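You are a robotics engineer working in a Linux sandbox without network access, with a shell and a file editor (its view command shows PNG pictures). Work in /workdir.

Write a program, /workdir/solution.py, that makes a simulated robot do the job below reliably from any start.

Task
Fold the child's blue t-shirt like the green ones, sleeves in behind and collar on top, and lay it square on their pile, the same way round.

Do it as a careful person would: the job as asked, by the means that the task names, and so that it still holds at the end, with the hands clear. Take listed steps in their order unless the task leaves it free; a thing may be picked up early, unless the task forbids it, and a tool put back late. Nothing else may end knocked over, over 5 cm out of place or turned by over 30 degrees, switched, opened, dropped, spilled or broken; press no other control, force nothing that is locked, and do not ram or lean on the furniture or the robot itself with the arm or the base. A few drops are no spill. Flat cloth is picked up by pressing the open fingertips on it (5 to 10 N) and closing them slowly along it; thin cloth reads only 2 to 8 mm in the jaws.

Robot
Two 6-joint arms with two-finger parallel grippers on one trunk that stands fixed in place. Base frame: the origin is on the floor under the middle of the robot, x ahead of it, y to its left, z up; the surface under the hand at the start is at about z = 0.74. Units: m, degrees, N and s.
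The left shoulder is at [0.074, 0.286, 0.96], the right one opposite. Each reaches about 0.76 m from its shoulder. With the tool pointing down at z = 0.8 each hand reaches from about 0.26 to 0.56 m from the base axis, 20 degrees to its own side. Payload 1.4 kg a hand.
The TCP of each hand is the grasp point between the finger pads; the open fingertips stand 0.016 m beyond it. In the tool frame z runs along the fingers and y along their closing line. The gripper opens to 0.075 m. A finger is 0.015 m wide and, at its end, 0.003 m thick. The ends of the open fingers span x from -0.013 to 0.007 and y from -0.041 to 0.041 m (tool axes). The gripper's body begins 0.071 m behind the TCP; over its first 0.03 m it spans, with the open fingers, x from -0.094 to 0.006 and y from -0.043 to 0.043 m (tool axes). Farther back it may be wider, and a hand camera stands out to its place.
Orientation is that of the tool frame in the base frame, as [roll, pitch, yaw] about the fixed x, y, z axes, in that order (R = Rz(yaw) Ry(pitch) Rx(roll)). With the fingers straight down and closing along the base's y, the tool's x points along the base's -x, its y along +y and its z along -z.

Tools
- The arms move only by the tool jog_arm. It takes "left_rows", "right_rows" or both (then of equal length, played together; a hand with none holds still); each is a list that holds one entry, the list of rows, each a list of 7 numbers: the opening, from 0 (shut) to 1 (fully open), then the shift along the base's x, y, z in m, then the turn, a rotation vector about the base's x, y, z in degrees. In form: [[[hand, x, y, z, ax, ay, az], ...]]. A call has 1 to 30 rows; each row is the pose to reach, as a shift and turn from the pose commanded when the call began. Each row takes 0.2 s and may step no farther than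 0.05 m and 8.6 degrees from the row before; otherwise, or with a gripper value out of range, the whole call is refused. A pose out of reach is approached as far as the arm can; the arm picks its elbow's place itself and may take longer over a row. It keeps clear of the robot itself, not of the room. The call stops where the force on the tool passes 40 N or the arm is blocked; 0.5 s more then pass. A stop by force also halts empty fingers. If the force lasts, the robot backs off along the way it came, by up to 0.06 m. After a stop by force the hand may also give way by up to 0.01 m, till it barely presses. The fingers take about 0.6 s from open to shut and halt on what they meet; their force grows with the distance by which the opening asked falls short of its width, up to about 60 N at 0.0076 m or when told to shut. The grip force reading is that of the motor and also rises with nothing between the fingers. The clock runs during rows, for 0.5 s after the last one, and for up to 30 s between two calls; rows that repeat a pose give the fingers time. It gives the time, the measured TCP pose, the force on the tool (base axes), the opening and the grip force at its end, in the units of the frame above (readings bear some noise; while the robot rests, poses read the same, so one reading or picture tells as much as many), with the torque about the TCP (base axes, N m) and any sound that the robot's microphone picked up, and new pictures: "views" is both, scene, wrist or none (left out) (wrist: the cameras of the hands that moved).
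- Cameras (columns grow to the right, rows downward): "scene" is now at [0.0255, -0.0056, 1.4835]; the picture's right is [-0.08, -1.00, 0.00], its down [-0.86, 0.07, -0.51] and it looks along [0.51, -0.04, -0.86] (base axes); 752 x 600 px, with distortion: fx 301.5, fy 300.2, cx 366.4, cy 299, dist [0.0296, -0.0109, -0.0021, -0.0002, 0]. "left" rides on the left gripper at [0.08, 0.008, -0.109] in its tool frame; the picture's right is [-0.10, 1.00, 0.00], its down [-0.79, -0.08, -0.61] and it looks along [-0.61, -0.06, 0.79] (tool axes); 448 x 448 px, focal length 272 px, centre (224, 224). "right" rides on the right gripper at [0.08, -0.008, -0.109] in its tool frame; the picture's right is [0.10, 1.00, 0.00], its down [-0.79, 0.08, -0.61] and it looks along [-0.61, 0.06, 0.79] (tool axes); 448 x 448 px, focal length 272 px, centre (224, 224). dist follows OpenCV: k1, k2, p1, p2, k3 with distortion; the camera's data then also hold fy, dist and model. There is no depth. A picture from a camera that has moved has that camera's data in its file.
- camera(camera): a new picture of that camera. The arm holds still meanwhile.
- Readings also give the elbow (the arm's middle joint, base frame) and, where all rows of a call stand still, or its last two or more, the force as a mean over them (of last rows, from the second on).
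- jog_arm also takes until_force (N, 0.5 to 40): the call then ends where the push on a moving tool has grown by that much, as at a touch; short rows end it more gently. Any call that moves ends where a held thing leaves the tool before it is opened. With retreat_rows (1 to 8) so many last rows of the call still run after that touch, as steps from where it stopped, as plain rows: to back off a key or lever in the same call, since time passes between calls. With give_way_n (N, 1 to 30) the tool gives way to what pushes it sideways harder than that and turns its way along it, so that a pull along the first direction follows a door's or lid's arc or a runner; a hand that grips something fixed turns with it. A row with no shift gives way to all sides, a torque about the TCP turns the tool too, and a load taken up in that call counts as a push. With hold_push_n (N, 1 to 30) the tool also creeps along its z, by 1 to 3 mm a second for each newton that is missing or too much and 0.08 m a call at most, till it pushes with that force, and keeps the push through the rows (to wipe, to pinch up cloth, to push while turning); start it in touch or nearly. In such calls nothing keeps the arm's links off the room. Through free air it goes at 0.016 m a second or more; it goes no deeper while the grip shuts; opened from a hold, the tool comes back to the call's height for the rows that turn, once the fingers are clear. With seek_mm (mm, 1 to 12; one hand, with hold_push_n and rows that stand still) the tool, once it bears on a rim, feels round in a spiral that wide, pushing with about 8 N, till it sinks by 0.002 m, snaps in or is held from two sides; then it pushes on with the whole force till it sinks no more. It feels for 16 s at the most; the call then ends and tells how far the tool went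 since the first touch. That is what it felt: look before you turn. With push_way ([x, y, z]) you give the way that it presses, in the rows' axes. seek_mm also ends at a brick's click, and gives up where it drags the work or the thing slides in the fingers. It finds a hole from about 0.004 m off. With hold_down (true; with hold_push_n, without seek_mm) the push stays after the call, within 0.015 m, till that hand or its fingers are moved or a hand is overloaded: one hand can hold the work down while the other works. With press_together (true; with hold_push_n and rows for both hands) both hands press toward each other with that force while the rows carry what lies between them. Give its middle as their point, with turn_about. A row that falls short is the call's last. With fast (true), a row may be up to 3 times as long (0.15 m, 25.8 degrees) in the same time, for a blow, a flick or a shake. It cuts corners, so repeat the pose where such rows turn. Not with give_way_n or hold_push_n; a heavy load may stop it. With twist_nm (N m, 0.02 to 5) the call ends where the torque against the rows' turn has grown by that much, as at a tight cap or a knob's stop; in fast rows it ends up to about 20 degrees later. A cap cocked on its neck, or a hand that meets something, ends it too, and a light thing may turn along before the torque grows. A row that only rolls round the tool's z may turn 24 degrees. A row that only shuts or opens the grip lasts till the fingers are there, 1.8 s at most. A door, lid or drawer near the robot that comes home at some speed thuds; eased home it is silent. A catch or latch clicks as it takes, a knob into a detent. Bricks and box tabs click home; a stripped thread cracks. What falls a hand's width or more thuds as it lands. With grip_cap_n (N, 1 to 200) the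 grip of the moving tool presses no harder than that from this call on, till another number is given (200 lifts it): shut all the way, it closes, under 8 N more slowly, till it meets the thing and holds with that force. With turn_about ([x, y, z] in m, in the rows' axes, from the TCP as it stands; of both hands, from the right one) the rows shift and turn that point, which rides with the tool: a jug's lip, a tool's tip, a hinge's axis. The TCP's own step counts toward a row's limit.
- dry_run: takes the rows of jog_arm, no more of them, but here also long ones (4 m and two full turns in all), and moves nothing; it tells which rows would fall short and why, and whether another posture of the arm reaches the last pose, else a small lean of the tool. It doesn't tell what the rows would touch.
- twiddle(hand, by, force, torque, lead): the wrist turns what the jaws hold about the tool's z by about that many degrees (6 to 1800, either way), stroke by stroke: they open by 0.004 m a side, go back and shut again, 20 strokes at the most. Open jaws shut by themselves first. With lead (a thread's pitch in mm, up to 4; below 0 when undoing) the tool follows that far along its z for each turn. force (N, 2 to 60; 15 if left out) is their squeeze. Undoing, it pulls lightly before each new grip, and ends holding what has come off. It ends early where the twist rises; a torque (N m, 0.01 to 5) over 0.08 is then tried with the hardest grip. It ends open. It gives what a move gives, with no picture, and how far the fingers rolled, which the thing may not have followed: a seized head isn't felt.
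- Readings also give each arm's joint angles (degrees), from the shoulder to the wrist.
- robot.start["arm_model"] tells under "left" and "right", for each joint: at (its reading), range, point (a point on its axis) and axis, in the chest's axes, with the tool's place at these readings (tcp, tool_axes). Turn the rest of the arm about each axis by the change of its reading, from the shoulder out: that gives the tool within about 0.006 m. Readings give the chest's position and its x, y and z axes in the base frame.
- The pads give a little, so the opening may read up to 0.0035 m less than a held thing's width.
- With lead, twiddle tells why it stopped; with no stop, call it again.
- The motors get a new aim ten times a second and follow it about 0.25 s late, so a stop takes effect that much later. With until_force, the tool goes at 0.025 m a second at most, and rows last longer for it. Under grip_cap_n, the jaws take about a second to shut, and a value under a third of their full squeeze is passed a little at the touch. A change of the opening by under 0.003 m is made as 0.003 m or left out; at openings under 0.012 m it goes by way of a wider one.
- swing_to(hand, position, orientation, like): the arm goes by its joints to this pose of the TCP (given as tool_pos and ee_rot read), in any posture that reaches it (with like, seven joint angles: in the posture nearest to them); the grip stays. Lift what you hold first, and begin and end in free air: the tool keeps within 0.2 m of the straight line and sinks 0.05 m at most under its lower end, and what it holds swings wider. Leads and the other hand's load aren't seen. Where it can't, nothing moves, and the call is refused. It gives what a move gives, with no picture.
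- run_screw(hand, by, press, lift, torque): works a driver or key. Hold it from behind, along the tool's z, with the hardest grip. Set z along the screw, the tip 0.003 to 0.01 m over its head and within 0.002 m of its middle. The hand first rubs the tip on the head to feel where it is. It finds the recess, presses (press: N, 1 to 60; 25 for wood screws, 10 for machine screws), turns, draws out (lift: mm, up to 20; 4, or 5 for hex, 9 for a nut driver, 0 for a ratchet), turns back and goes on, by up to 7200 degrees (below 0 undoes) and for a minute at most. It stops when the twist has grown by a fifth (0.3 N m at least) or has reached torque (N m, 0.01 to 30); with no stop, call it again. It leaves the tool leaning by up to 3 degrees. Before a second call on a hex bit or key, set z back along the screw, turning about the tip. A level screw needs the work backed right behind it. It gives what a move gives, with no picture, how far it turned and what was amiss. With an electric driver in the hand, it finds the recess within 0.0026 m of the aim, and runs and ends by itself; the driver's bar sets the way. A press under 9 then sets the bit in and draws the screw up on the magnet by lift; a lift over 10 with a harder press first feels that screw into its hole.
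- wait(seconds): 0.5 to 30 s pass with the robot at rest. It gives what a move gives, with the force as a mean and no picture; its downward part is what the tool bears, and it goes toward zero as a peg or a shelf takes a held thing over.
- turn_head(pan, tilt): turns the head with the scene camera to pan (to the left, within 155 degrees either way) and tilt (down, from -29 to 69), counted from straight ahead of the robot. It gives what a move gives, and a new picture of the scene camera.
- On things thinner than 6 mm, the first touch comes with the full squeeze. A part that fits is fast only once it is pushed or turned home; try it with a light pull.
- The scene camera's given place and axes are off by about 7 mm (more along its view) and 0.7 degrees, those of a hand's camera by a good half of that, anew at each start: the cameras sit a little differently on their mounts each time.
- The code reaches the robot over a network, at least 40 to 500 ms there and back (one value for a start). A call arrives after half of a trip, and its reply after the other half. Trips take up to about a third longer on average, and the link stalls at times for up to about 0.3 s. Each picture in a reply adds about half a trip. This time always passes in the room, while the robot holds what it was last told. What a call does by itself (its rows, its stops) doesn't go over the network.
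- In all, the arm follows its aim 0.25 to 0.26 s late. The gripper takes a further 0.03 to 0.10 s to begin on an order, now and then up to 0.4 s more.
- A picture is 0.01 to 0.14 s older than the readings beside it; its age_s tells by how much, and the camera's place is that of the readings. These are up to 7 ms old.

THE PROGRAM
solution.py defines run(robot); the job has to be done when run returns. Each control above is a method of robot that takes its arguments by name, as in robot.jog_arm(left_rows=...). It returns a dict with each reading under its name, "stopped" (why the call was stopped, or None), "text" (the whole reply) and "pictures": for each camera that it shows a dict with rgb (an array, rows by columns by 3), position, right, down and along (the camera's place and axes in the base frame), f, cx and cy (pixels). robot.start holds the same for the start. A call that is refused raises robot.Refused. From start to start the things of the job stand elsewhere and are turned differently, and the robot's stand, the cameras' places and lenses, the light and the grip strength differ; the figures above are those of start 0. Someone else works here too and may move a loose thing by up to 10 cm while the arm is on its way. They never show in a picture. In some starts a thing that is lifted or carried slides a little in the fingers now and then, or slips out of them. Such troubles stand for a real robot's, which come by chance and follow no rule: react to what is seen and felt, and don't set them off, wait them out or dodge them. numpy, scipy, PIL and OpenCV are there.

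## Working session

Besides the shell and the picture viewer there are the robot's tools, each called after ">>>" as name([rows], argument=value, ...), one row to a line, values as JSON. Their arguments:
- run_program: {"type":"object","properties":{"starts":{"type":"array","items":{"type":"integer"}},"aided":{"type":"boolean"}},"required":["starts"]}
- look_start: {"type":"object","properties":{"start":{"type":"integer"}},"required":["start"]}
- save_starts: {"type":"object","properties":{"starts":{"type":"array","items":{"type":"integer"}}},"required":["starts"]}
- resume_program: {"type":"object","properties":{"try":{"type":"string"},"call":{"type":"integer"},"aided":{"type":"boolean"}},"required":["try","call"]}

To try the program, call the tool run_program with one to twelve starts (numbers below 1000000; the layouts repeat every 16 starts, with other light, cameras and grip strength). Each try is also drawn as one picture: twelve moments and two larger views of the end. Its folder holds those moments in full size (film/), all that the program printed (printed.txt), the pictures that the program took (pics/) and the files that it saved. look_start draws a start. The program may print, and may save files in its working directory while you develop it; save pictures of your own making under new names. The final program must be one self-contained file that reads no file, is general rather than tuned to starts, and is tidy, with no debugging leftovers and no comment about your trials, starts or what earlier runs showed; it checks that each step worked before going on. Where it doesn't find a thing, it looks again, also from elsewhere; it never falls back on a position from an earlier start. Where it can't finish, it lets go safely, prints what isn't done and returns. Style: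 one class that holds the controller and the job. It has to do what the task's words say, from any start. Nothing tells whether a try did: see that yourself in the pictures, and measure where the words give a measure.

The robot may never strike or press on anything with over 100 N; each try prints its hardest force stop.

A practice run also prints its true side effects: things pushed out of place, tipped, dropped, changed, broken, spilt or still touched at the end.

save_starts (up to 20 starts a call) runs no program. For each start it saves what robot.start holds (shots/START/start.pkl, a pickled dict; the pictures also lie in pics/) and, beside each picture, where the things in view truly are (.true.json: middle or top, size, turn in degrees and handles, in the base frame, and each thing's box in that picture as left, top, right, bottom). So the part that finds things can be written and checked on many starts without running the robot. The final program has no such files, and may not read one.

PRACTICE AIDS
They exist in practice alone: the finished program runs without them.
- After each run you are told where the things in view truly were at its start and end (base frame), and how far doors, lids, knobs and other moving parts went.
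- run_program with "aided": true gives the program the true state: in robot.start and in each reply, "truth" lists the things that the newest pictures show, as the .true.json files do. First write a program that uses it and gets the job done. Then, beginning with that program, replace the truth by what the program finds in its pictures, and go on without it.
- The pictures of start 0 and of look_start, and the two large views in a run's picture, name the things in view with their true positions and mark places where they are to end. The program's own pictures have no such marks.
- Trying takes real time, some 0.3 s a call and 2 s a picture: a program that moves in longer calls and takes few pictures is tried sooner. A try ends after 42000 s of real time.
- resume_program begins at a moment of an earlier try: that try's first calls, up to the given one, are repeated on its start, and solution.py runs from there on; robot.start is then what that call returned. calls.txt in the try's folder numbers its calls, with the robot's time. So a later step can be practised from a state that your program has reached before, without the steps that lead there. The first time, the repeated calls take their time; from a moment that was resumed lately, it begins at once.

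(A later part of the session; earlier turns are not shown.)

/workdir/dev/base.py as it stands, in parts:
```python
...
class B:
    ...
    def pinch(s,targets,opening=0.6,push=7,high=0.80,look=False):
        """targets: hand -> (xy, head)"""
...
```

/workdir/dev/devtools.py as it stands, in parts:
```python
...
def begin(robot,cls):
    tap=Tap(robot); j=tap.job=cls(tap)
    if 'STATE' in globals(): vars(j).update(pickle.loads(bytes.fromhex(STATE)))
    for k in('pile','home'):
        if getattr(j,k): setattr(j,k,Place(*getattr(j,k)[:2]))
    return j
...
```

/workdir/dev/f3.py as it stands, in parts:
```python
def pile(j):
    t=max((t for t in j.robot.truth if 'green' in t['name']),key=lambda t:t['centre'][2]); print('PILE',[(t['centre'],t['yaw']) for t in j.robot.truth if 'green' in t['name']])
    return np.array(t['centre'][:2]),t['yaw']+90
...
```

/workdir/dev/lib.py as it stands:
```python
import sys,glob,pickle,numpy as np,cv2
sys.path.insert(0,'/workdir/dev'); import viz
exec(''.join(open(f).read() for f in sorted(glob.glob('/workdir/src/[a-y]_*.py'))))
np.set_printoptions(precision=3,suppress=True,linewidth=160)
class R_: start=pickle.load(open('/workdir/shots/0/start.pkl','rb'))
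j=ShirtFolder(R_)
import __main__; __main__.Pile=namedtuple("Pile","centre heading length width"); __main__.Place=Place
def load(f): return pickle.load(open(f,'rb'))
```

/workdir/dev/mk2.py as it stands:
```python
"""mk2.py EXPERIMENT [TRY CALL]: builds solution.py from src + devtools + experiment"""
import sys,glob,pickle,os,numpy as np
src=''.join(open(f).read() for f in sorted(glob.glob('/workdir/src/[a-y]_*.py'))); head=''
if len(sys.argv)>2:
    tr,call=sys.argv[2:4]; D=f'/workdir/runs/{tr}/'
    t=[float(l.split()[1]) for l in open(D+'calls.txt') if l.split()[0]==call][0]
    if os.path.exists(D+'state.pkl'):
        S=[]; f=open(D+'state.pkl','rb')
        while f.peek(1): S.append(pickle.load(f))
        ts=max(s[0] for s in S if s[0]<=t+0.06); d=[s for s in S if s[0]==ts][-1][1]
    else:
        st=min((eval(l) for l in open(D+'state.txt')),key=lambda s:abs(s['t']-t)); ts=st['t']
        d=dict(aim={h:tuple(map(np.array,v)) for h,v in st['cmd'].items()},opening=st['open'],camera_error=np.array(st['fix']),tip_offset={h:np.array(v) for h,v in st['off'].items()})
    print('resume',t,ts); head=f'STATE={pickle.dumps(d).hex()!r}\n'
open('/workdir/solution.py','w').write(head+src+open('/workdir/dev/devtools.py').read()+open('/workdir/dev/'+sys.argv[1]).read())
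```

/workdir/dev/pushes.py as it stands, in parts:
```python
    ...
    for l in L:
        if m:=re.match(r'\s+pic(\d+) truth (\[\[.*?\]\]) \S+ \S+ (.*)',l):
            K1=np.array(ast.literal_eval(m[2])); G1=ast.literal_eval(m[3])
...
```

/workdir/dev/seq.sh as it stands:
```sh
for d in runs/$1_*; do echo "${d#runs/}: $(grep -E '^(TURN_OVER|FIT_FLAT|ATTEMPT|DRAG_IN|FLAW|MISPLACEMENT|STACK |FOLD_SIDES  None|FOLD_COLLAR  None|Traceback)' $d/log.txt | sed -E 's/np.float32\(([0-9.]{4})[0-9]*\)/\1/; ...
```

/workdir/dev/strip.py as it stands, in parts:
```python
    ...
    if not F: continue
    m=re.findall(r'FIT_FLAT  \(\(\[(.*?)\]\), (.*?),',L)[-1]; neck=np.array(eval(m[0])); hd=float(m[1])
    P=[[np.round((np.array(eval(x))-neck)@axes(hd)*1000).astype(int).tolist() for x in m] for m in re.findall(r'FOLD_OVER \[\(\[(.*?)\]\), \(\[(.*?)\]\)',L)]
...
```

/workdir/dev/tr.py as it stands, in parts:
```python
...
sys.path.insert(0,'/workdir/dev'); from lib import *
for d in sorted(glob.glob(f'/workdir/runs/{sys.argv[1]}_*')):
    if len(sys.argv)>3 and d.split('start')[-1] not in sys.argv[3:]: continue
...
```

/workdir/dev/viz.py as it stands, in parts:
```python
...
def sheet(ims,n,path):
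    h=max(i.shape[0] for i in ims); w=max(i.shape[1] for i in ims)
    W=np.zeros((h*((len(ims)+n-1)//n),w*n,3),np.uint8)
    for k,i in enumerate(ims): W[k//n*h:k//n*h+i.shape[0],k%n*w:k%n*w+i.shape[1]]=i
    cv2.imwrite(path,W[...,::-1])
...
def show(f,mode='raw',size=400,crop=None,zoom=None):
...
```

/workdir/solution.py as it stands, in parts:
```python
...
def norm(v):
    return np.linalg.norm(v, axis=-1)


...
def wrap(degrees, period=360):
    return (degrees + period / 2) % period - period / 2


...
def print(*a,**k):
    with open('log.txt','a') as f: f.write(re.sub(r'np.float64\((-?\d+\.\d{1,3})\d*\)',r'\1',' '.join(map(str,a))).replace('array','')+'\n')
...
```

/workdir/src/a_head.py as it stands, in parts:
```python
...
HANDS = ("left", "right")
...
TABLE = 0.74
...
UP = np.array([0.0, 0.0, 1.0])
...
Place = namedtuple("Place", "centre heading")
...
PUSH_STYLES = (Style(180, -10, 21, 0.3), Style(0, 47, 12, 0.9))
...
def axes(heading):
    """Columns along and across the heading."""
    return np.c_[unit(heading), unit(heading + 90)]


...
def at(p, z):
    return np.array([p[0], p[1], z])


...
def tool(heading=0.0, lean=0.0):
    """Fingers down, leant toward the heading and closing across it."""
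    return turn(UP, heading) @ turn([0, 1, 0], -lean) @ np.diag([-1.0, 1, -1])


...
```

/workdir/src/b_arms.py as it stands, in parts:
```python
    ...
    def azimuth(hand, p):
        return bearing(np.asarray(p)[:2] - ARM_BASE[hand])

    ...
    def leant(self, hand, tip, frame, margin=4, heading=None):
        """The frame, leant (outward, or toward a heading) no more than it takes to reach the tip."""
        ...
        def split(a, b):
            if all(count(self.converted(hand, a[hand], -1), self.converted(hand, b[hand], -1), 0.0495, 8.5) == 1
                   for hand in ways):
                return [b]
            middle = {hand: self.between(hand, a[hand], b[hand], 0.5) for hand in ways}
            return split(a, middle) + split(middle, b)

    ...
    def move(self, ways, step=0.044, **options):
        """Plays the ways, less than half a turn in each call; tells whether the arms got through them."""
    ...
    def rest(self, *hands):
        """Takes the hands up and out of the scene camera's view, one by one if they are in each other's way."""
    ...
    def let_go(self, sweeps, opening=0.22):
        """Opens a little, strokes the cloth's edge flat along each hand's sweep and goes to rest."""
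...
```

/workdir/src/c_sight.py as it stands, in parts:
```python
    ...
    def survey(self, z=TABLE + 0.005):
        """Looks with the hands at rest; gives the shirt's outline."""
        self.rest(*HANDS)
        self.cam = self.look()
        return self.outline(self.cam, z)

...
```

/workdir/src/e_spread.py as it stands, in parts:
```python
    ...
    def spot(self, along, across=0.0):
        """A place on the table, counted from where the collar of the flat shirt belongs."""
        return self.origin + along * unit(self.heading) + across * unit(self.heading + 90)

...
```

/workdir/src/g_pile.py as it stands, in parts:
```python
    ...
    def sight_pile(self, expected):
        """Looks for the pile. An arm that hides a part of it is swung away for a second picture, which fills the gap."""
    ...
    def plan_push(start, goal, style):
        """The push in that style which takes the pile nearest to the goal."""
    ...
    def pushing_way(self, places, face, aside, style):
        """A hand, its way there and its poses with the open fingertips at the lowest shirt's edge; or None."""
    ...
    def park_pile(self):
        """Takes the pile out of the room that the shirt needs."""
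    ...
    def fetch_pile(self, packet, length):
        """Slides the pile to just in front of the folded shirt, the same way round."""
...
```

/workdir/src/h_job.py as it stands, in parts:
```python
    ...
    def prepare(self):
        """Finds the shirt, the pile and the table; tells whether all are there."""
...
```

View /workdir/tmp/r.png

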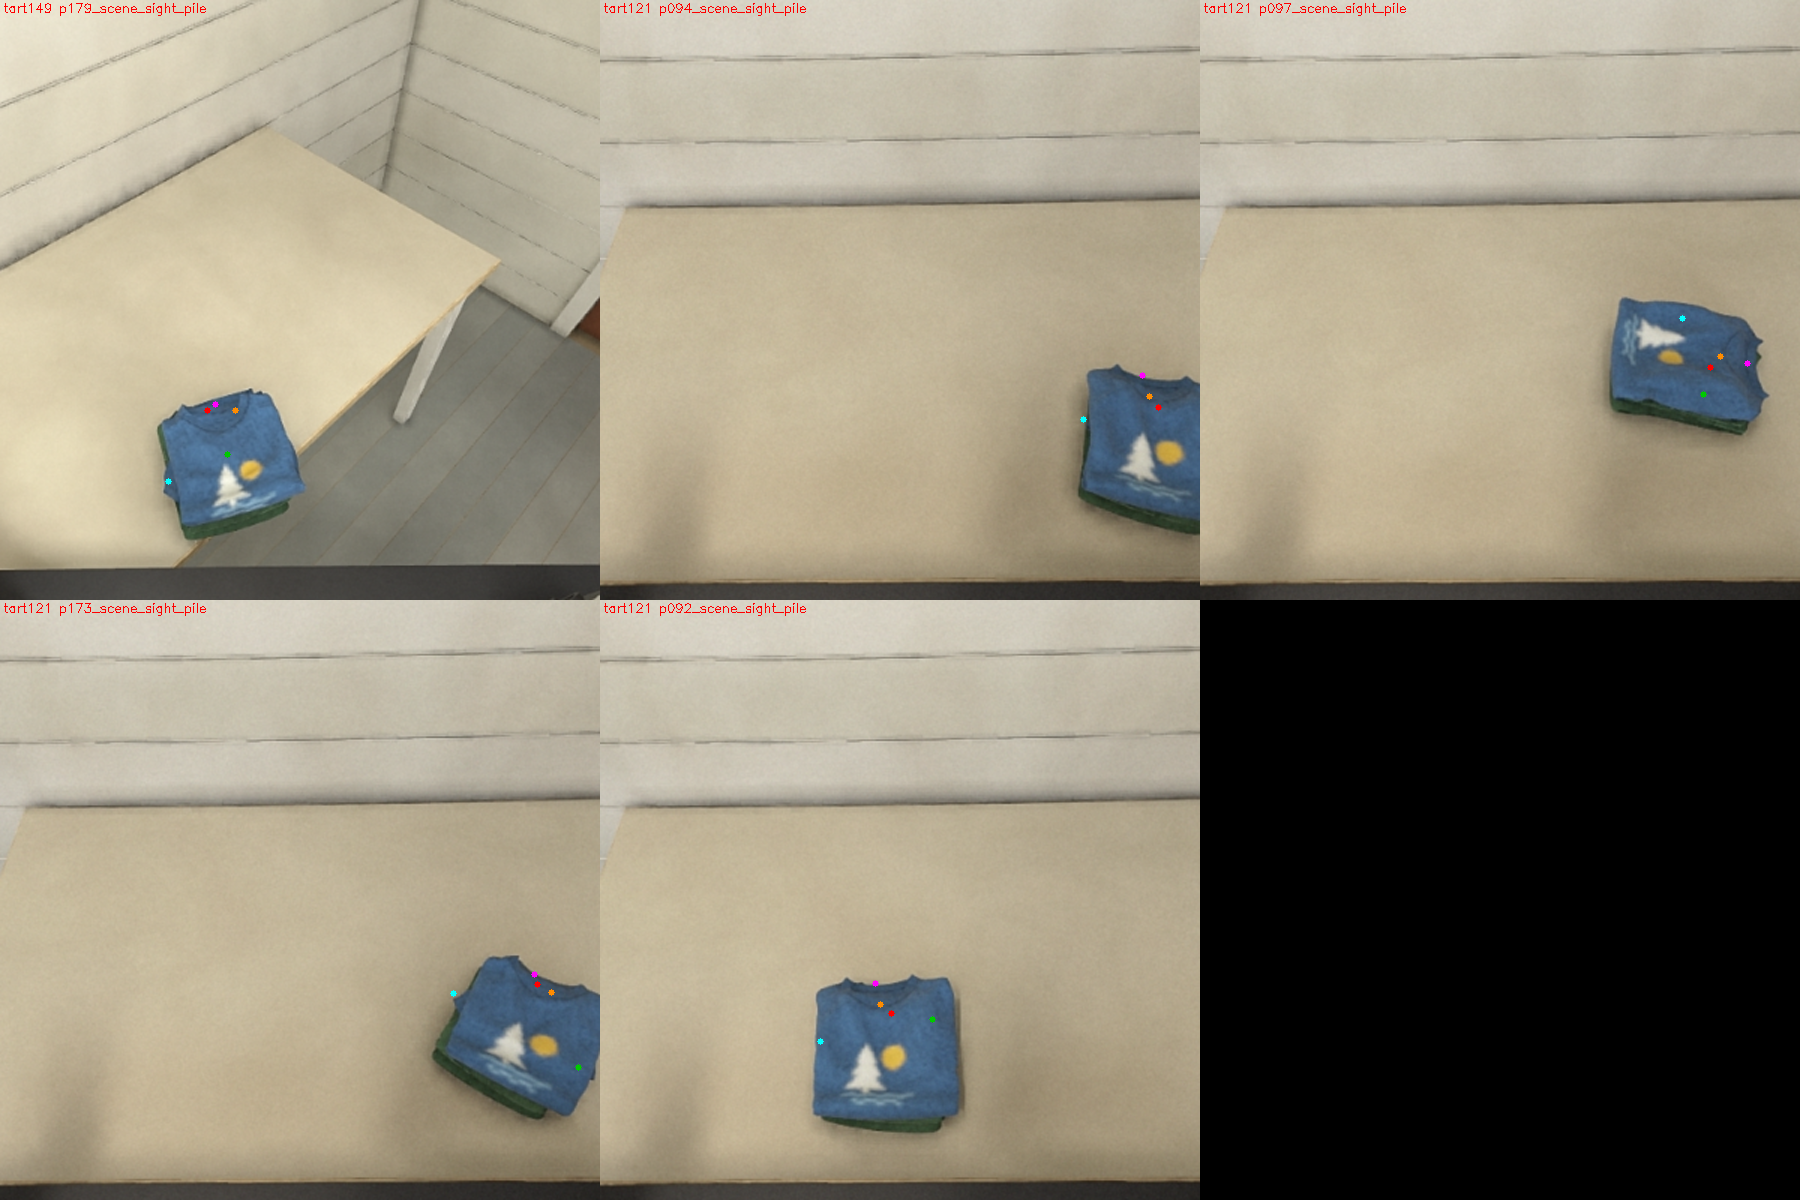

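```bash
cd /workdir; grep -H "STOP" runs/0[345]*/log.txt | grep -E "push_pile|slide" | sed -E 's/the force on the tool passed its limit//; s/\(the readings.*one//' | cut -c6-200; cat dev/u7.py | tail -25
```

```text
042_start83/log.txt:push_pile<g t=372.5 w=2992 STOP=stopped in row 7 (right hand):  at 58 N  |r [ 0.362 -0.276  0.748] e[-33 -13 -87] F[ 0 -1  3] w75.1
042_start83/log.txt:push_pile<g t=384.0 w=3012 STOP=stopped in row 7 (right hand):  at 62 N  |r [ 0.358 -0.279  0.747] e[-37 -17 -88] F[-1 -2  2] w75.1
042_start83/log.txt:push_pile<g t=395.6 w=3024 STOP=stopped in row 6 (right hand):  at 49 N  |r [ 0.361 -0.278  0.748] e[-34 -15 -87] F[-2  0  0] w75.1
042_start83/log.txt:push_pile<g t=407.4 w=3045 STOP=stopped in row 7 (right hand):  at 58 N  |r [ 0.362 -0.276  0.747] e[-33 -13 -88] F[-2 -1  4] w75.1
042_start83/log.txt:push_pile<g t=419.1 w=3066 STOP=stopped in row 6 (right hand):  at 40 N  |r [ 0.361 -0.277  0.748] e[-34 -14 -87] F[ 0  0 -1] w75.1
042_start83/log.txt:push_pile<g t=430.7 w=3078 STOP=stopped in row 6 (right hand):  at 45 N  |r [ 0.36  -0.277  0.748] e[-35 -14 -87] F[ 0 -1  1] w74.8
042_start83/log.txt:push_pile<g t=442.4 w=3090 STOP=stopped in row 6 (right hand):  at 43 N  |r [ 0.36  -0.277  0.748] e[-35 -15 -87] F[-1  0  0] w75.1
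042_start83/log.txt:push_pile<g t=455.1 w=3104 STOP=stopped in row 6 (right hand):  at 40 N  |r [ 0.359 -0.279  0.748] e[-35 -16 -87] F[-1  1  1] w75.1
042_start83/log.txt:push_pile<g t=466.6 w=3116 STOP=stopped in row 7 (right hand):  at 60 N  |r [ 0.361 -0.277  0.747] e[-34 -14 -88] F[-1 -1  2] w75.1
042_start83/log.txt:push_pile<g t=478.4 w=3128 STOP=stopped in row 6 (right hand):  at 50 N  |r [ 0.362 -0.277  0.748] e[-33 -14 -87] F[-1  0  1] w75.1
042_start83/log.txt:push_pile<g t=489.7 w=3140 STOP=stopped in row 6 (right hand):  at 40 N  |r [ 0.361 -0.28   0.748] e[-34 -16 -87] F[0 1 0] w75.1
042_start83/log.txt:push_pile<g t=501.6 w=3162 STOP=stopped in row 7 (right hand):  at 64 N  |r [ 0.362 -0.277  0.748] e[-32 -14 -87] F[ 0 -1  4] w75.1
042_start83/log.txt:push_pile<g t=513.2 w=3182 STOP=stopped in row 6 (right hand):  at 50 N  |r [ 0.36  -0.281  0.748] e[-35 -18 -87] F[1 0 2] w75.1
042_start83/log.txt:push_pile<g t=524.5 w=3193 STOP=stopped in row 6 (right hand):  at 40 N  |r [ 0.36  -0.277  0.748] e[-34 -14 -87] F[0 1 0] w75.1
042_start83/log.txt:push_pile<g t=536.5 w=3209 STOP=stopped in row 7 (right hand):  at 57 N  |r [ 0.359 -0.277  0.746] e[-36 -14 -89] F[-1 -2  4] w74.8
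043_start21/log.txt:slide_pile<g t=128.5 w=431 STOP=stopped in row 3 (left hand):  at 40 N  |l [0.503 0.54  0.783] e[ 99 345 -39] F[-1  0  1] w0.0
043_start21/log.txt:push_pile<g t=182.9 w=497 STOP=stopped in row 23 (left hand):  at 75 N  |l [0.339 0.178 0.758] e[ 14 -15 -66] F[ 0  0 -1] w74.9
043_start85/log.txt:slide_pile<g t=497.9 w=1094 STOP=stopped in row 3 (left hand):  at 40 N  |l [0.526 0.526 0.783] e[139 335 -39] F[-2 -1 -2] w0.0
043_start85/log.txt:push_pile<g t=608.7 w=1229 STOP=stopped in row 17 (left hand):  at 40 N  |l [0.404 0.054 0.752] e[-133   98  -72] F[ 1 -1  0] w75.0
052_start149/log.txt:push_pile<g t=1252.6 w=10413 STOP=stopped in row 15 (left hand):  at 82 N  |l [0.29  0.177 0.748] e[-2 16 -4] F[ 0  1 -2] w74.8
def logged(name,args=False):
    f=getattr(ShirtFolder,name)
    def g(j,*a):
        r=f(j,*a); print(name.upper(),[x for x in a if not callable(x) and (not isinstance(x,np.ndarray) or x.size<4)] if args else '',r if not isinstance(r,np.ndarray) else r.shape); return r
    setattr(J,name,g)
for n in('turn_over','fit_flat','fold_sides','fold_collar','flaw','stacked_flaw','attempt','stack','draw_on','fetch_pile','return_pile','sight_pile','drag_in'): logged(n)
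for n in('fold_over','push_pile','slide_pile'): logged(n,True)

def run(robot):
    j=begin(robot,J)
    try:
        j.prepare(); j.random=np.random.default_rng(int(abs(j.camera_error[0])*1e7)); print('PARK',j.park_pile())
        for _ in range(2):
            O=j.survey(); c=O.mean(axis=0); q=j.spot(0.4)
            if norm(c-q)<0.08: break
            h=min(HANDS,key=lambda h:norm(c-ARM_BASE[h])+norm(q-ARM_BASE[h])); fr=j.leant(h,at(c,0.76),tool(j.azimuth(h,c)))
            j.pinch({h:(at(c,0.76),fr)},0.9); j.move({h:[(at(c,0.92),fr),(at(q,0.9),fr),(at(q,0.8),fr)]}); j.let_go({h:np.zeros(2)},0.8)
        O=j.survey(); near=((O-j.origin)@unit(j.heading)).min(); print('NEAR',near)
        for k in range(3):
            print('PARK',j.park_pile())
            j.fetch_pile(Place(j.spot(np.clip(near,0.17,0.25)+0.11),j.heading+j.random.uniform(-8,8)),0.22)
            j.slide_pile=lambda goal,cover=0: J.slide_pile(j,goal) if cover else j.push_pile(goal)
            j.return_pile(); del j.slide_pile
        j.rest(*HANDS)
    except Exception: print(traceback.format_exc())
```

```bash
cd /workdir; for r in 042_start80 043_start21 $(ls runs | grep -E '^04[45]' | sed -n '1p;$p') 046_start96 051_start96; do echo "$r: $(grep -E 'z = TABLE \+|aside\], TABLE|self.move\(\{hand: poses' runs/$r/solution.py | tr -s ' ' | tr '\n' ';' | cut -c1-300)"; done
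cat > dev/pushes2.py <<'E'
import sys,glob,re,ast; exec(open('/workdir/dev/lib.py').read())
def place(l):
    m=re.findall(r'centre=\(\[\s*(\S+?)\s*,\s*(\S+?)\s*\]\), heading=(\S+?)\)',l); return [(np.array([float(a),float(b)]),float(c)) for a,b,c in m]
for run in sys.argv[1:]:
  for d in sorted(glob.glob(f'/workdir/runs/{run}_*')):
    pend=None
    for l in open(d+'/log.txt'):
        if l.startswith('PUSH_PILE'):
            P=place(l)
            if len(P)==2: pend=(seen,P[1])
        elif l.startswith('SIGHT_PILE'):
            seen=place(l)[0]
            if pend:
                (s,h),(e,g)=pend; pend=None
                if norm(e-s)>0.2: print(d[-12:],'plan',np.round([*(e-s)*1e3,wrap(g-h)]).astype(int),'err',np.round([*(seen[0]-e)*1e3,wrap(seen[1]-g)]).astype(int))
E
python dev/pushes2.py 045 051 | head -70
```

```text
042_start80:  tip = at(centre + axes(inward) @ [-FOLDED[face % 2] / 2 - edge - back, aside], TABLE + 0.005); self.move({hand: poses + [(poses[-1][0] + 0.09 * UP, poses[-1][1])]}, 0.022);
043_start21:  tip = at(centre + axes(inward) @ [-FOLDED[face % 2] / 2 - edge - back, aside], TABLE + 0.012); self.move({hand: poses + [(poses[-1][0] + 0.09 * UP, poses[-1][1])]}, 0.022);
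044_start73:  tip = at(centre + axes(inward) @ [-FOLDED[face % 2] / 2 - edge - back, aside], TABLE + 0.012); self.move({hand: poses + [(poses[-1][0] + 0.09 * UP, poses[-1][1])]}, 0.022);
045_start94:  tip = at(centre + axes(inward) @ [-FOLDED[face % 2] / 2 - edge - back, aside], TABLE + 0.012); self.move({hand: poses + [(poses[-1][0] + 0.09 * UP, poses[-1][1])]}, 0.014);
046_start96:  tip = at(centre + axes(inward) @ [-FOLDED[face % 2] / 2 - edge - back, aside], TABLE + 0.012); self.move({hand: poses + [(poses[-1][0] + 0.09 * UP, poses[-1][1])]}, 0.014);
051_start96:  tip = at(centre + axes(inward) @ [-FOLDED[face % 2] / 2 - edge - back, aside], TABLE + 0.012); self.move({hand: poses + [(poses[-1][0] + 0.09 * UP, poses[-1][1])]}, 0.014);
```

```bash
cd /workdir; python dev/pushes2.py 043 044 | head -60; grep -c "" runs/051_*/log.txt; grep -E "PUSH|push" runs/051_start96/log.txt runs/045_*/log.txt runs/046_*/log.txt| head -20 | cut -c1-220
```

```text
/043_start17 plan [-227 -188  -50] err [ 5 74  1]
/043_start17 plan [-201 -358  -58] err [ 84 -67 -65]
/043_start17 plan [-237 -226   22] err [-39  20 -21]
/043_start21 plan [ 229 -126   68] err [ 2 -5  0]
/043_start21 plan [ 244 -471   39] err [-178  188  -13]
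/043_start21 plan [ 178 -188   18] err [-197  140  -21]
/043_start21 plan [ 197 -140   21] err [-123  517   48]
/043_start21 plan [  17 -536  -23] err [-15 537  23]
/043_start21 plan [ -90 -389  -44] err [ 88 390  45]
/043_start21 plan [  21 -506  -61] err [-21 512 -11]
/043_start21 plan [  70 -292  -23] err [ 44  28 -17]
/043_start21 plan [   9 -262   67] err [ -1 256   6]
/043_start28 plan [ 103 -282   -5] err [-101   28  -14]
/043_start28 plan [  88 -234   -7] err [-69  15  -4]
/043_start28 plan [  55 -224   15] err [-38   3  -2]
/043_start81 plan [-216 -135  -14] err [ 52 -63  -6]
/043_start81 plan [-199 -173  -38] err [ -6 109  -6]
/043_start81 plan [-122 -217  -55] err [ 2 33 -9]
/043_start81 plan [-111 -207  -36] err [24 -1 -4]
/043_start83 plan [ 123 -310   -2] err [-35  16  -3]
/043_start83 plan [ 108 -246  -24] err [-38   5  -2]
/043_start85 plan [ 274 -256   62] err [  1 -20 -20]
/043_start85 plan [ 193 -281  108] err [-186  282   -7]
/043_start85 plan [ 254 -287    2] err [-15  13   3]
/043_start85 plan [ 283 -179   44] err [-206   13   31]
/043_start93 plan [ 148 -180   20] err [-10  -7   4]
/043_start93 plan [ 168 -181   16] err [-48 -32  -9]
runs/051_start101/log.txt:61
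runs/051_start103/log.txt:61
runs/051_start107/log.txt:61
runs/051_start109/log.txt:61
runs/051_start113/log.txt:64
runs/051_start89/log.txt:61
runs/051_start96/log.txt:61
runs/051_start99/log.txt:61
```

```bash
cd /workdir; cat > dev/x1.py <<'E'
def run(robot):
    j=begin(robot,J)
    try:
        j.prepare(); print('PARK',j.park_pile())
        for _ in range(2):
            O=j.survey(); c=O.mean(axis=0); q=j.spot(0.25,0.4)
            if norm(c-q)<0.12: break
            h='left'; fr=j.leant(h,at(c,0.76),tool(j.azimuth(h,c)))
            j.pinch({h:(at(c,0.755),fr)},0.7,3); j.move({h:[(at(c,0.92),fr),(at(q,0.9),tool(20)),(at(q,0.8),tool(20))]}); j.let_go({h:np.zeros(2)},0.8)
        for z,step,opt in [(0.005,0.022,{}),(0.012,0.022,{}),(0.005,0.044,dict(until_force=30)),(0.008,0.022,{}),(0.008,0.012,{})]:
            j.fetch_pile(Place(j.spot(0.35),0),0.22)
            goal=Place(j.pile.centre+axes(j.pile.heading)@[0.12,-0.38],j.pile.heading-8)
            push=j.plan_push(j.pile,goal,PUSH_STYLES[0]); w=j.pushing_way(*push)
            if not w: print('NOWAY'); continue
            hand,over,poses=w; poses=[(at(t,TABLE+z),f) for t,f in poses]
            j.move({hand:over}); j.move({hand:poses[:-1]},step,**opt); j.move({hand:[poses[-1],(poses[-1][0]+0.09*UP,poses[-1][1])]})
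            e=push.places[-1]; j.pile=j.sight_pile(e); print('RESULT',z,step,np.round(1000*(j.pile.centre-e.centre)),round(j.pile.heading-e.heading),'aside',push.aside)
        j.rest(*HANDS)
    except Exception: print(traceback.format_exc())
E
cat dev/hdr.py dev/x1.py > dev/_e.py; python dev/mk2.py _e.py
```

```text
(no output)
```

>>> run_program(starts=[121,124,118,83], aided=true)

```text
start 121: the program ran to its end; ended at 264 s after 141 calls; force stops 0; side effects: guest pile was pushed out of place; picture: runs/053_start121/film.png
truly, at the start (base frame, m): blue t-shirt middle [0.454, -0.022, 0.766], its own corners (two of the hem, then the upper outer ends) [[0.472, -0.027, 0.741], [0.432, 0.027, 0.741], [0.407, 0.06, 0.745], [0.527, -0.089, 0.741]], the middle of its top edge [0.442, 0.092, 0.741], 24% lying open; folded green t-shirt middle [0.462, -0.37, 0.771], turned -86.0 degrees; folded green t-shirt middle [0.462, -0.365, 0.75], turned -89.0 degrees
truly, at the end (base frame, m): blue t-shirt middle [0.552, 0.385, 0.766], its own corners (two of the hem, then the upper outer ends) [[0.559, 0.373, 0.741], [0.505, 0.333, 0.741], [0.514, 0.363, 0.75], [0.581, 0.413, 0.741]], the middle of its top edge [0.469, 0.385, 0.741], 24% lying open; folded green t-shirt middle [0.404, -0.337, 0.771], turned -133.0 degrees; folded green t-shirt middle [0.402, -0.337, 0.75], turned -132.0 degrees

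start 124: the program ran to its end; ended at 286 s after 141 calls; force stops 0; side effects: guest pile was pushed out of place; picture: runs/053_start124/film.png
truly, at the start (base frame, m): blue t-shirt middle [0.433, -0.046, 0.766], its own corners (two of the hem, then the upper outer ends) [[0.452, -0.049, 0.741], [0.407, 0.0, 0.741], [0.378, 0.031, 0.745], [0.513, -0.105, 0.741]], the middle of its top edge [0.409, 0.066, 0.741], 24% lying open; folded green t-shirt middle [0.536, -0.441, 0.771], turned -117.0 degrees; folded green t-shirt middle [0.534, -0.432, 0.75], turned -120.0 degrees
truly, at the end (base frame, m): blue t-shirt middle [0.557, 0.382, 0.767], its own corners (two of the hem, then the upper outer ends) [[0.564, 0.345, 0.741], [0.513, 0.32, 0.741], [0.525, 0.374, 0.749], [0.614, 0.429, 0.741]], the middle of its top edge [0.472, 0.381, 0.742], 25% lying open; folded green t-shirt middle [0.465, -0.356, 0.771], turned -93.0 degrees; folded green t-shirt middle [0.468, -0.362, 0.75], turned -94.0 degrees

start 118: the program ran to its end; ended at 282 s after 141 calls; force stops 0; side effects: none; picture: runs/053_start118/film.png
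truly, at the start (base frame, m): blue t-shirt middle [0.497, -0.086, 0.766], its own corners (two of the hem, then the upper outer ends) [[0.516, -0.085, 0.741], [0.461, -0.046, 0.741], [0.427, -0.022, 0.745], [0.588, -0.126, 0.741]], the middle of its top edge [0.45, 0.019, 0.741], 24% lying open; folded green t-shirt middle [0.505, -0.413, 0.771], turned -108.0 degrees; folded green t-shirt middle [0.503, -0.409, 0.75], turned -110.0 degrees
truly, at the end (base frame, m): blue t-shirt middle [0.577, 0.369, 0.765], its own corners (two of the hem, then the upper outer ends) [[0.599, 0.322, 0.741], [0.543, 0.302, 0.742], [0.495, 0.338, 0.749], [0.608, 0.458, 0.741]], the middle of its top edge [0.475, 0.37, 0.742], 26% lying open; folded green t-shirt middle [0.47, -0.372, 0.771], turned -98.0 degrees; folded green t-shirt middle [0.474, -0.38, 0.75], turned -98.0 degrees

start 83: the program ran to its end; ended at 332 s after 146 calls; force stops 0; side effects: guest pile was pushed out of place; picture: runs/053_start83/film.png
truly, at the start (base frame, m): blue t-shirt middle [0.488, 0.094, 0.766], its own corners (two of the hem, then the upper outer ends) [[0.507, 0.095, 0.741], [0.452, 0.134, 0.741], [0.418, 0.158, 0.745], [0.579, 0.054, 0.741]], the middle of its top edge [0.441, 0.199, 0.741], 24% lying open; folded green t-shirt middle [0.537, -0.32, 0.771], turned -96.0 degrees; folded green t-shirt middle [0.536, -0.322, 0.75], turned -98.0 degrees
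truly, at the end (base frame, m): blue t-shirt middle [0.591, 0.401, 0.77], its own corners (two of the hem, then the upper outer ends) [[0.649, 0.324, 0.742], [0.547, 0.345, 0.741], [0.545, 0.367, 0.754], [0.648, 0.483, 0.741]], the middle of its top edge [0.493, 0.391, 0.742], 25% lying open; folded green t-shirt middle [0.487, -0.365, 0.771], turned -94.0 degrees; folded green t-shirt middle [0.491, -0.371, 0.75], turned -95.0 degrees
```

```bash
cd /workdir; grep -E "RESULT|STOP|NOWAY|Error" runs/053_*/log.txt | cut -c1-200
```

```text
runs/053_start118/log.txt:RESULT 0.005 0.022 [-29.   9.] -1 aside -0.03239310501914744
runs/053_start118/log.txt:RESULT 0.012 0.022 [-119.   39.] -23 aside -0.03239310501914744
runs/053_start118/log.txt:RESULT 0.005 0.044 [-39.  12.] -3 aside -0.03239310501914744
runs/053_start118/log.txt:RESULT 0.008 0.022 [-50.   9.] -4 aside -0.03239310501914744
runs/053_start118/log.txt:RESULT 0.008 0.012 [-50.  11.] -2 aside -0.03239310501914744
runs/053_start121/log.txt:RESULT 0.005 0.022 [-136.   55.] -42 aside -0.03239310501914744
runs/053_start121/log.txt:RESULT 0.012 0.022 [-136.   30.] -26 aside -0.03239310501914744
runs/053_start121/log.txt:RESULT 0.005 0.044 [-155.   42.] -46 aside -0.03239310501914744
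runs/053_start121/log.txt:RESULT 0.008 0.022 [-134.   30.] -36 aside -0.03239310501914739
runs/053_start121/log.txt:RESULT 0.008 0.012 [-149.   40.] -44 aside -0.03239310501914744
runs/053_start124/log.txt:RESULT 0.005 0.022 [-27.   5.] -1 aside -0.03239310501914744
runs/053_start124/log.txt:RESULT 0.012 0.022 [-140.   36.] -27 aside -0.03239310501914744
runs/053_start124/log.txt:RESULT 0.005 0.044 [-35.   8.] -2 aside -0.03239310501914744
runs/053_start124/log.txt:RESULT 0.008 0.022 [-107.   19.] -13 aside -0.03239310501914744
runs/053_start124/log.txt:RESULT 0.008 0.012 [-70.   6.] -1 aside -0.03239310501914744
runs/053_start83/log.txt:RESULT 0.005 0.022 [-25.   6.] 0 aside -0.03239310501914744
runs/053_start83/log.txt:RESULT 0.012 0.022 [-123.   16.] -17 aside -0.03239310501914744
runs/053_start83/log.txt:RESULT 0.005 0.044 [-51.   2.] -2 aside -0.03239310501914744
runs/053_start83/log.txt:RESULT 0.008 0.022 [-53.   8.] -1 aside -0.03239310501914744
runs/053_start83/log.txt:RESULT 0.008 0.012 [-58.   6.] -1 aside -0.03239310501914739
```

```bash
cd /workdir; grep -h "  dry" runs/052_*/log.txt | sed -E 's/[0-9]+(\.[0-9]+)?/N/g' | cut -c1-150 | sort | uniq -c | sort -rn | head -12; grep -h "  dry" runs/052_start121/log.txt | sed -n '100,104p'; for d in runs/052_*; do echo $d $(grep -c dry_run $d/calls.txt) $(grep -c "  dry" $d/log.txt); done; bash dev/seq.sh 042; bash dev/seq.sh 046
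```

```text
    281      dry right hand would fall short: row N (row N: the arm would meet the robot's body; short by N m and N degrees; another postur
    195      dry right hand would fall short: row N, N, N, N, N (row N: the arm would meet the robot's body; short by N m and N degrees
    117      dry right hand would fall short: row N, N, N (row N: the arm would meet the robot's body; short by N m and N degrees; no cle
    109      dry right hand would fall short: row N, N (row N: the arm would meet the robot's body; short by N m and N degrees; no clear p
    108      dry right hand would fall short: row N, N, N, N (row N: the arm would meet the robot's body; short by N m and N degrees; no
     81      dry right hand would fall short: row N, N, N, N, N, N, N, N, N, N, N, N, N, N, N, N, N (row N: the arm would meet th
     76      dry right hand would fall short: row N, N, N, N, N, N, N, N, N, N, N (row N: the arm would meet the robot's body; short by
     72      dry right hand would fall short: row N, N, N, N, N, N, N, N (row N: the arm would meet the robot's body; short by N m and
     65      dry right hand would fall short: row N, N, N, N, N, N, N, N, N, N (row N: the arm would meet the robot's body; short by N
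     47      dry right hand would fall short: row N, N, N, N (row N: the arm would meet the robot's body; short by N m and N degrees; an
     41      dry left hand would fall short: row N, N, N, N (row N: the arm would meet the robot's body; short by N m and N degrees; ano
     39      dry left hand would fall short: row N, N, N (row N: the arm would meet the robot's body; short by N m and N degrees; another
     dry right hand would fall short: row 16 (row 16: the arm would meet the robot's body; short by 0.048 m and 0.0 degrees; another postur
     dry right hand would fall short: row 12, 13, 14, 15, 16, 17, 18, 19, 20, 21, 22 (row 12: the arm would meet the robot's body; short by
     dry right hand would fall short: row 11, 12, 13, 14, 15, 16, 17, 18, 19, 20, 21, 22, 23, 24, 25, 26, 27, 28 (row 11: the arm would mee
     dry right hand would fall short: row 12, 13, 14, 15, 16, 17, 18, 19, 20, 21, 22, 23, 24, 25, 26, 27, 28 (row 12: the arm would meet th
     dry right hand would fall short: row 16 (row 16: the arm would meet the robot's body; short by 0.048 m and 0.0 degrees; another postur
runs/052_start118 663 111
runs/052_start121 4499 1280
runs/052_start123 53 0
runs/052_start124 201 9
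runs/052_start125 102 8
runs/052_start126 56 2
runs/052_start127 78 4
runs/052_start129 159 1
runs/052_start131 145 4
runs/052_start133 71 15
runs/052_start145 60 0
runs/052_start149 1499 181
042_start80:  - turned laid[0.696] f0.81 stack:True f0.89 |A 0.89|
042_start81:  - - - - turned laid[0.857] f1.01 stack:False |A -| - - turned laid[0.910] f1.42 stack:False |A -|
042_start82:  - turned laid[0.79] f0.65 stack:True f0.68 |A 0.68|
042_start83:  - turned laid[0.767] f0.79 stack:True f0.88 |A 0.88|
042_start84:  - - turned laid[0.60] f0.56 stack:True f0.69 |A 0.69|
042_start85:  - - - laid[2.214] laid[1.221] - - - turned laid[0.64] f1.06 stack:False |A -| - - - - - - laid[1.767] - laid[1.254] - |A -|
042_start86:  - turned laid[0.776] f0.88 stack:True f0.80 |A 0.80|
042_start88:  - turned laid[0.50] f0.56 stack:True f0.69 |A 0.69|
042_start89:  - turned laid[1.142] laid[0.749] f1.24 |A -| - - - laid[1.535] laid[0.74] f2.18 stack:True f1.59 |A 1.59|
042_start93:  - - turned laid[1.249] laid[1.339] laid[1.321] - laid[0.821] f0.76 stack:False |A -| drag - - laid[9.686] - laid[0.803] f0.62 stack:True f1.10 |A 1.10|
042_start94:  - turned laid[1.16] laid[1.339] laid[1.499] - - laid[1.107] f0.95 stack:True f0.53 |A 0.53|
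042_start95:  - turned laid[0.61] f0.78 stack:True f0.75 |A 0.75|
046_start101:  - laid[2.074] near laid[0.964] f0.78 stack:True f1.03 f1.02 f1.39 f1.75 |A 2.01| f1.68
046_start103:  - turned laid[0.55] f0.70 stack:True f0.59 f0.58 f1.32 |A 0.65| f1.27
046_start106:  - turned laid[0.533] f0.62 stack:True f0.78 f0.79 f1.63 f2.03 |A 0.78| f2.05
046_start107:  - laid near turned laid[1.160] near - near laid[1.160] laid[1.214] f1.28 stack:True f1.67 f1.67 |A 1.67| f2.29
046_start108:  - turned laid[0.55] f0.70 stack:True f0.54 f0.53 f1.16 |A 2.79| f0.97
046_start109:  - turned laid[0.73] f1.67 stack:True f1.51 f1.50 |A 1.51| f1.92
046_start113:  - near turned - - - - - - - - |A -| f7.65
046_start117:  - drag - - turned laid[0.59] f1.16 stack:True f1.18 f1.17 f1.05 |A 1.18| f1.47
046_start96:  - turned laid[0.82] f1.23 stack:True f0.83 f0.84 f2.76 |A 0.83| f2.35
046_start97:  - - turned - - - - - turned laid[1.160] near |A -| f9.05
046_start98:  - turned laid[0.75] f0.98 stack:True f1.19 f1.19 |A -| f2.01
046_start99:  - turned laid[0.59] f0.87 stack:True f0.82 f0.82 f1.71 f2.04 f2.04 |A 0.87| f2.04
```

```bash
cd /workdir; for d in runs/052_* runs/046_* runs/042_*; do echo -n "$d $(ls $d | grep -c spread); "; done; echo; cat > dev/laid.py <<'E'
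"""laid.py RUN [starts]: pictures after 'laid'"""
import sys,glob,re; exec(open('/workdir/dev/lib.py').read()); ims=[]
for d in sorted(glob.glob(f'/workdir/runs/{sys.argv[1]}_*')):
    if len(sys.argv)>2 and d.split('start')[-1] not in sys.argv[2:]: continue
    n=None
    for l in open(d+'/log.txt'):
        if m:=re.match(r'\s+pic(\d+)',l): n=int(m[1])
        if l.startswith('FIT_FLAT'):
            for f in glob.glob(f'{d}/p{n:03d}_*'):
                im=viz.show(f,'top',300); cv2.putText(im,re.findall(r'\d+\.\d+',l)[-1][:4],(3,290),0,.7,(255,0,0),2); ims.append(im)
print(len(ims)); viz.sheet(ims[:36],6,'/workdir/tmp/r.png')
E
python dev/laid.py 052
```

```text
runs/052_start118 0; runs/052_start121 20; runs/052_start123 0; runs/052_start124 0; runs/052_start125 0; runs/052_start126 18; runs/052_start127 11; runs/052_start129 0; runs/052_start131 0; runs/052_start133 0; runs/052_start145 0; runs/052_start149 0; runs/046_start101 5; runs/046_start103 4; runs/046_start106 4; runs/046_start107 11; runs/046_start108 4; runs/046_start109 4; runs/046_start113 12; runs/046_start117 6; runs/046_start96 4; runs/046_start97 12; runs/046_start98 4; runs/046_start99 4; runs/042_start80 4; runs/042_start81 12; runs/042_start82 4; runs/042_start83 4; runs/042_start84 5; runs/042_start85 22; runs/042_start86 4; runs/042_start88 4; runs/042_start89 11; runs/042_start93 15; runs/042_start94 9; runs/042_start95 4; 
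13
```

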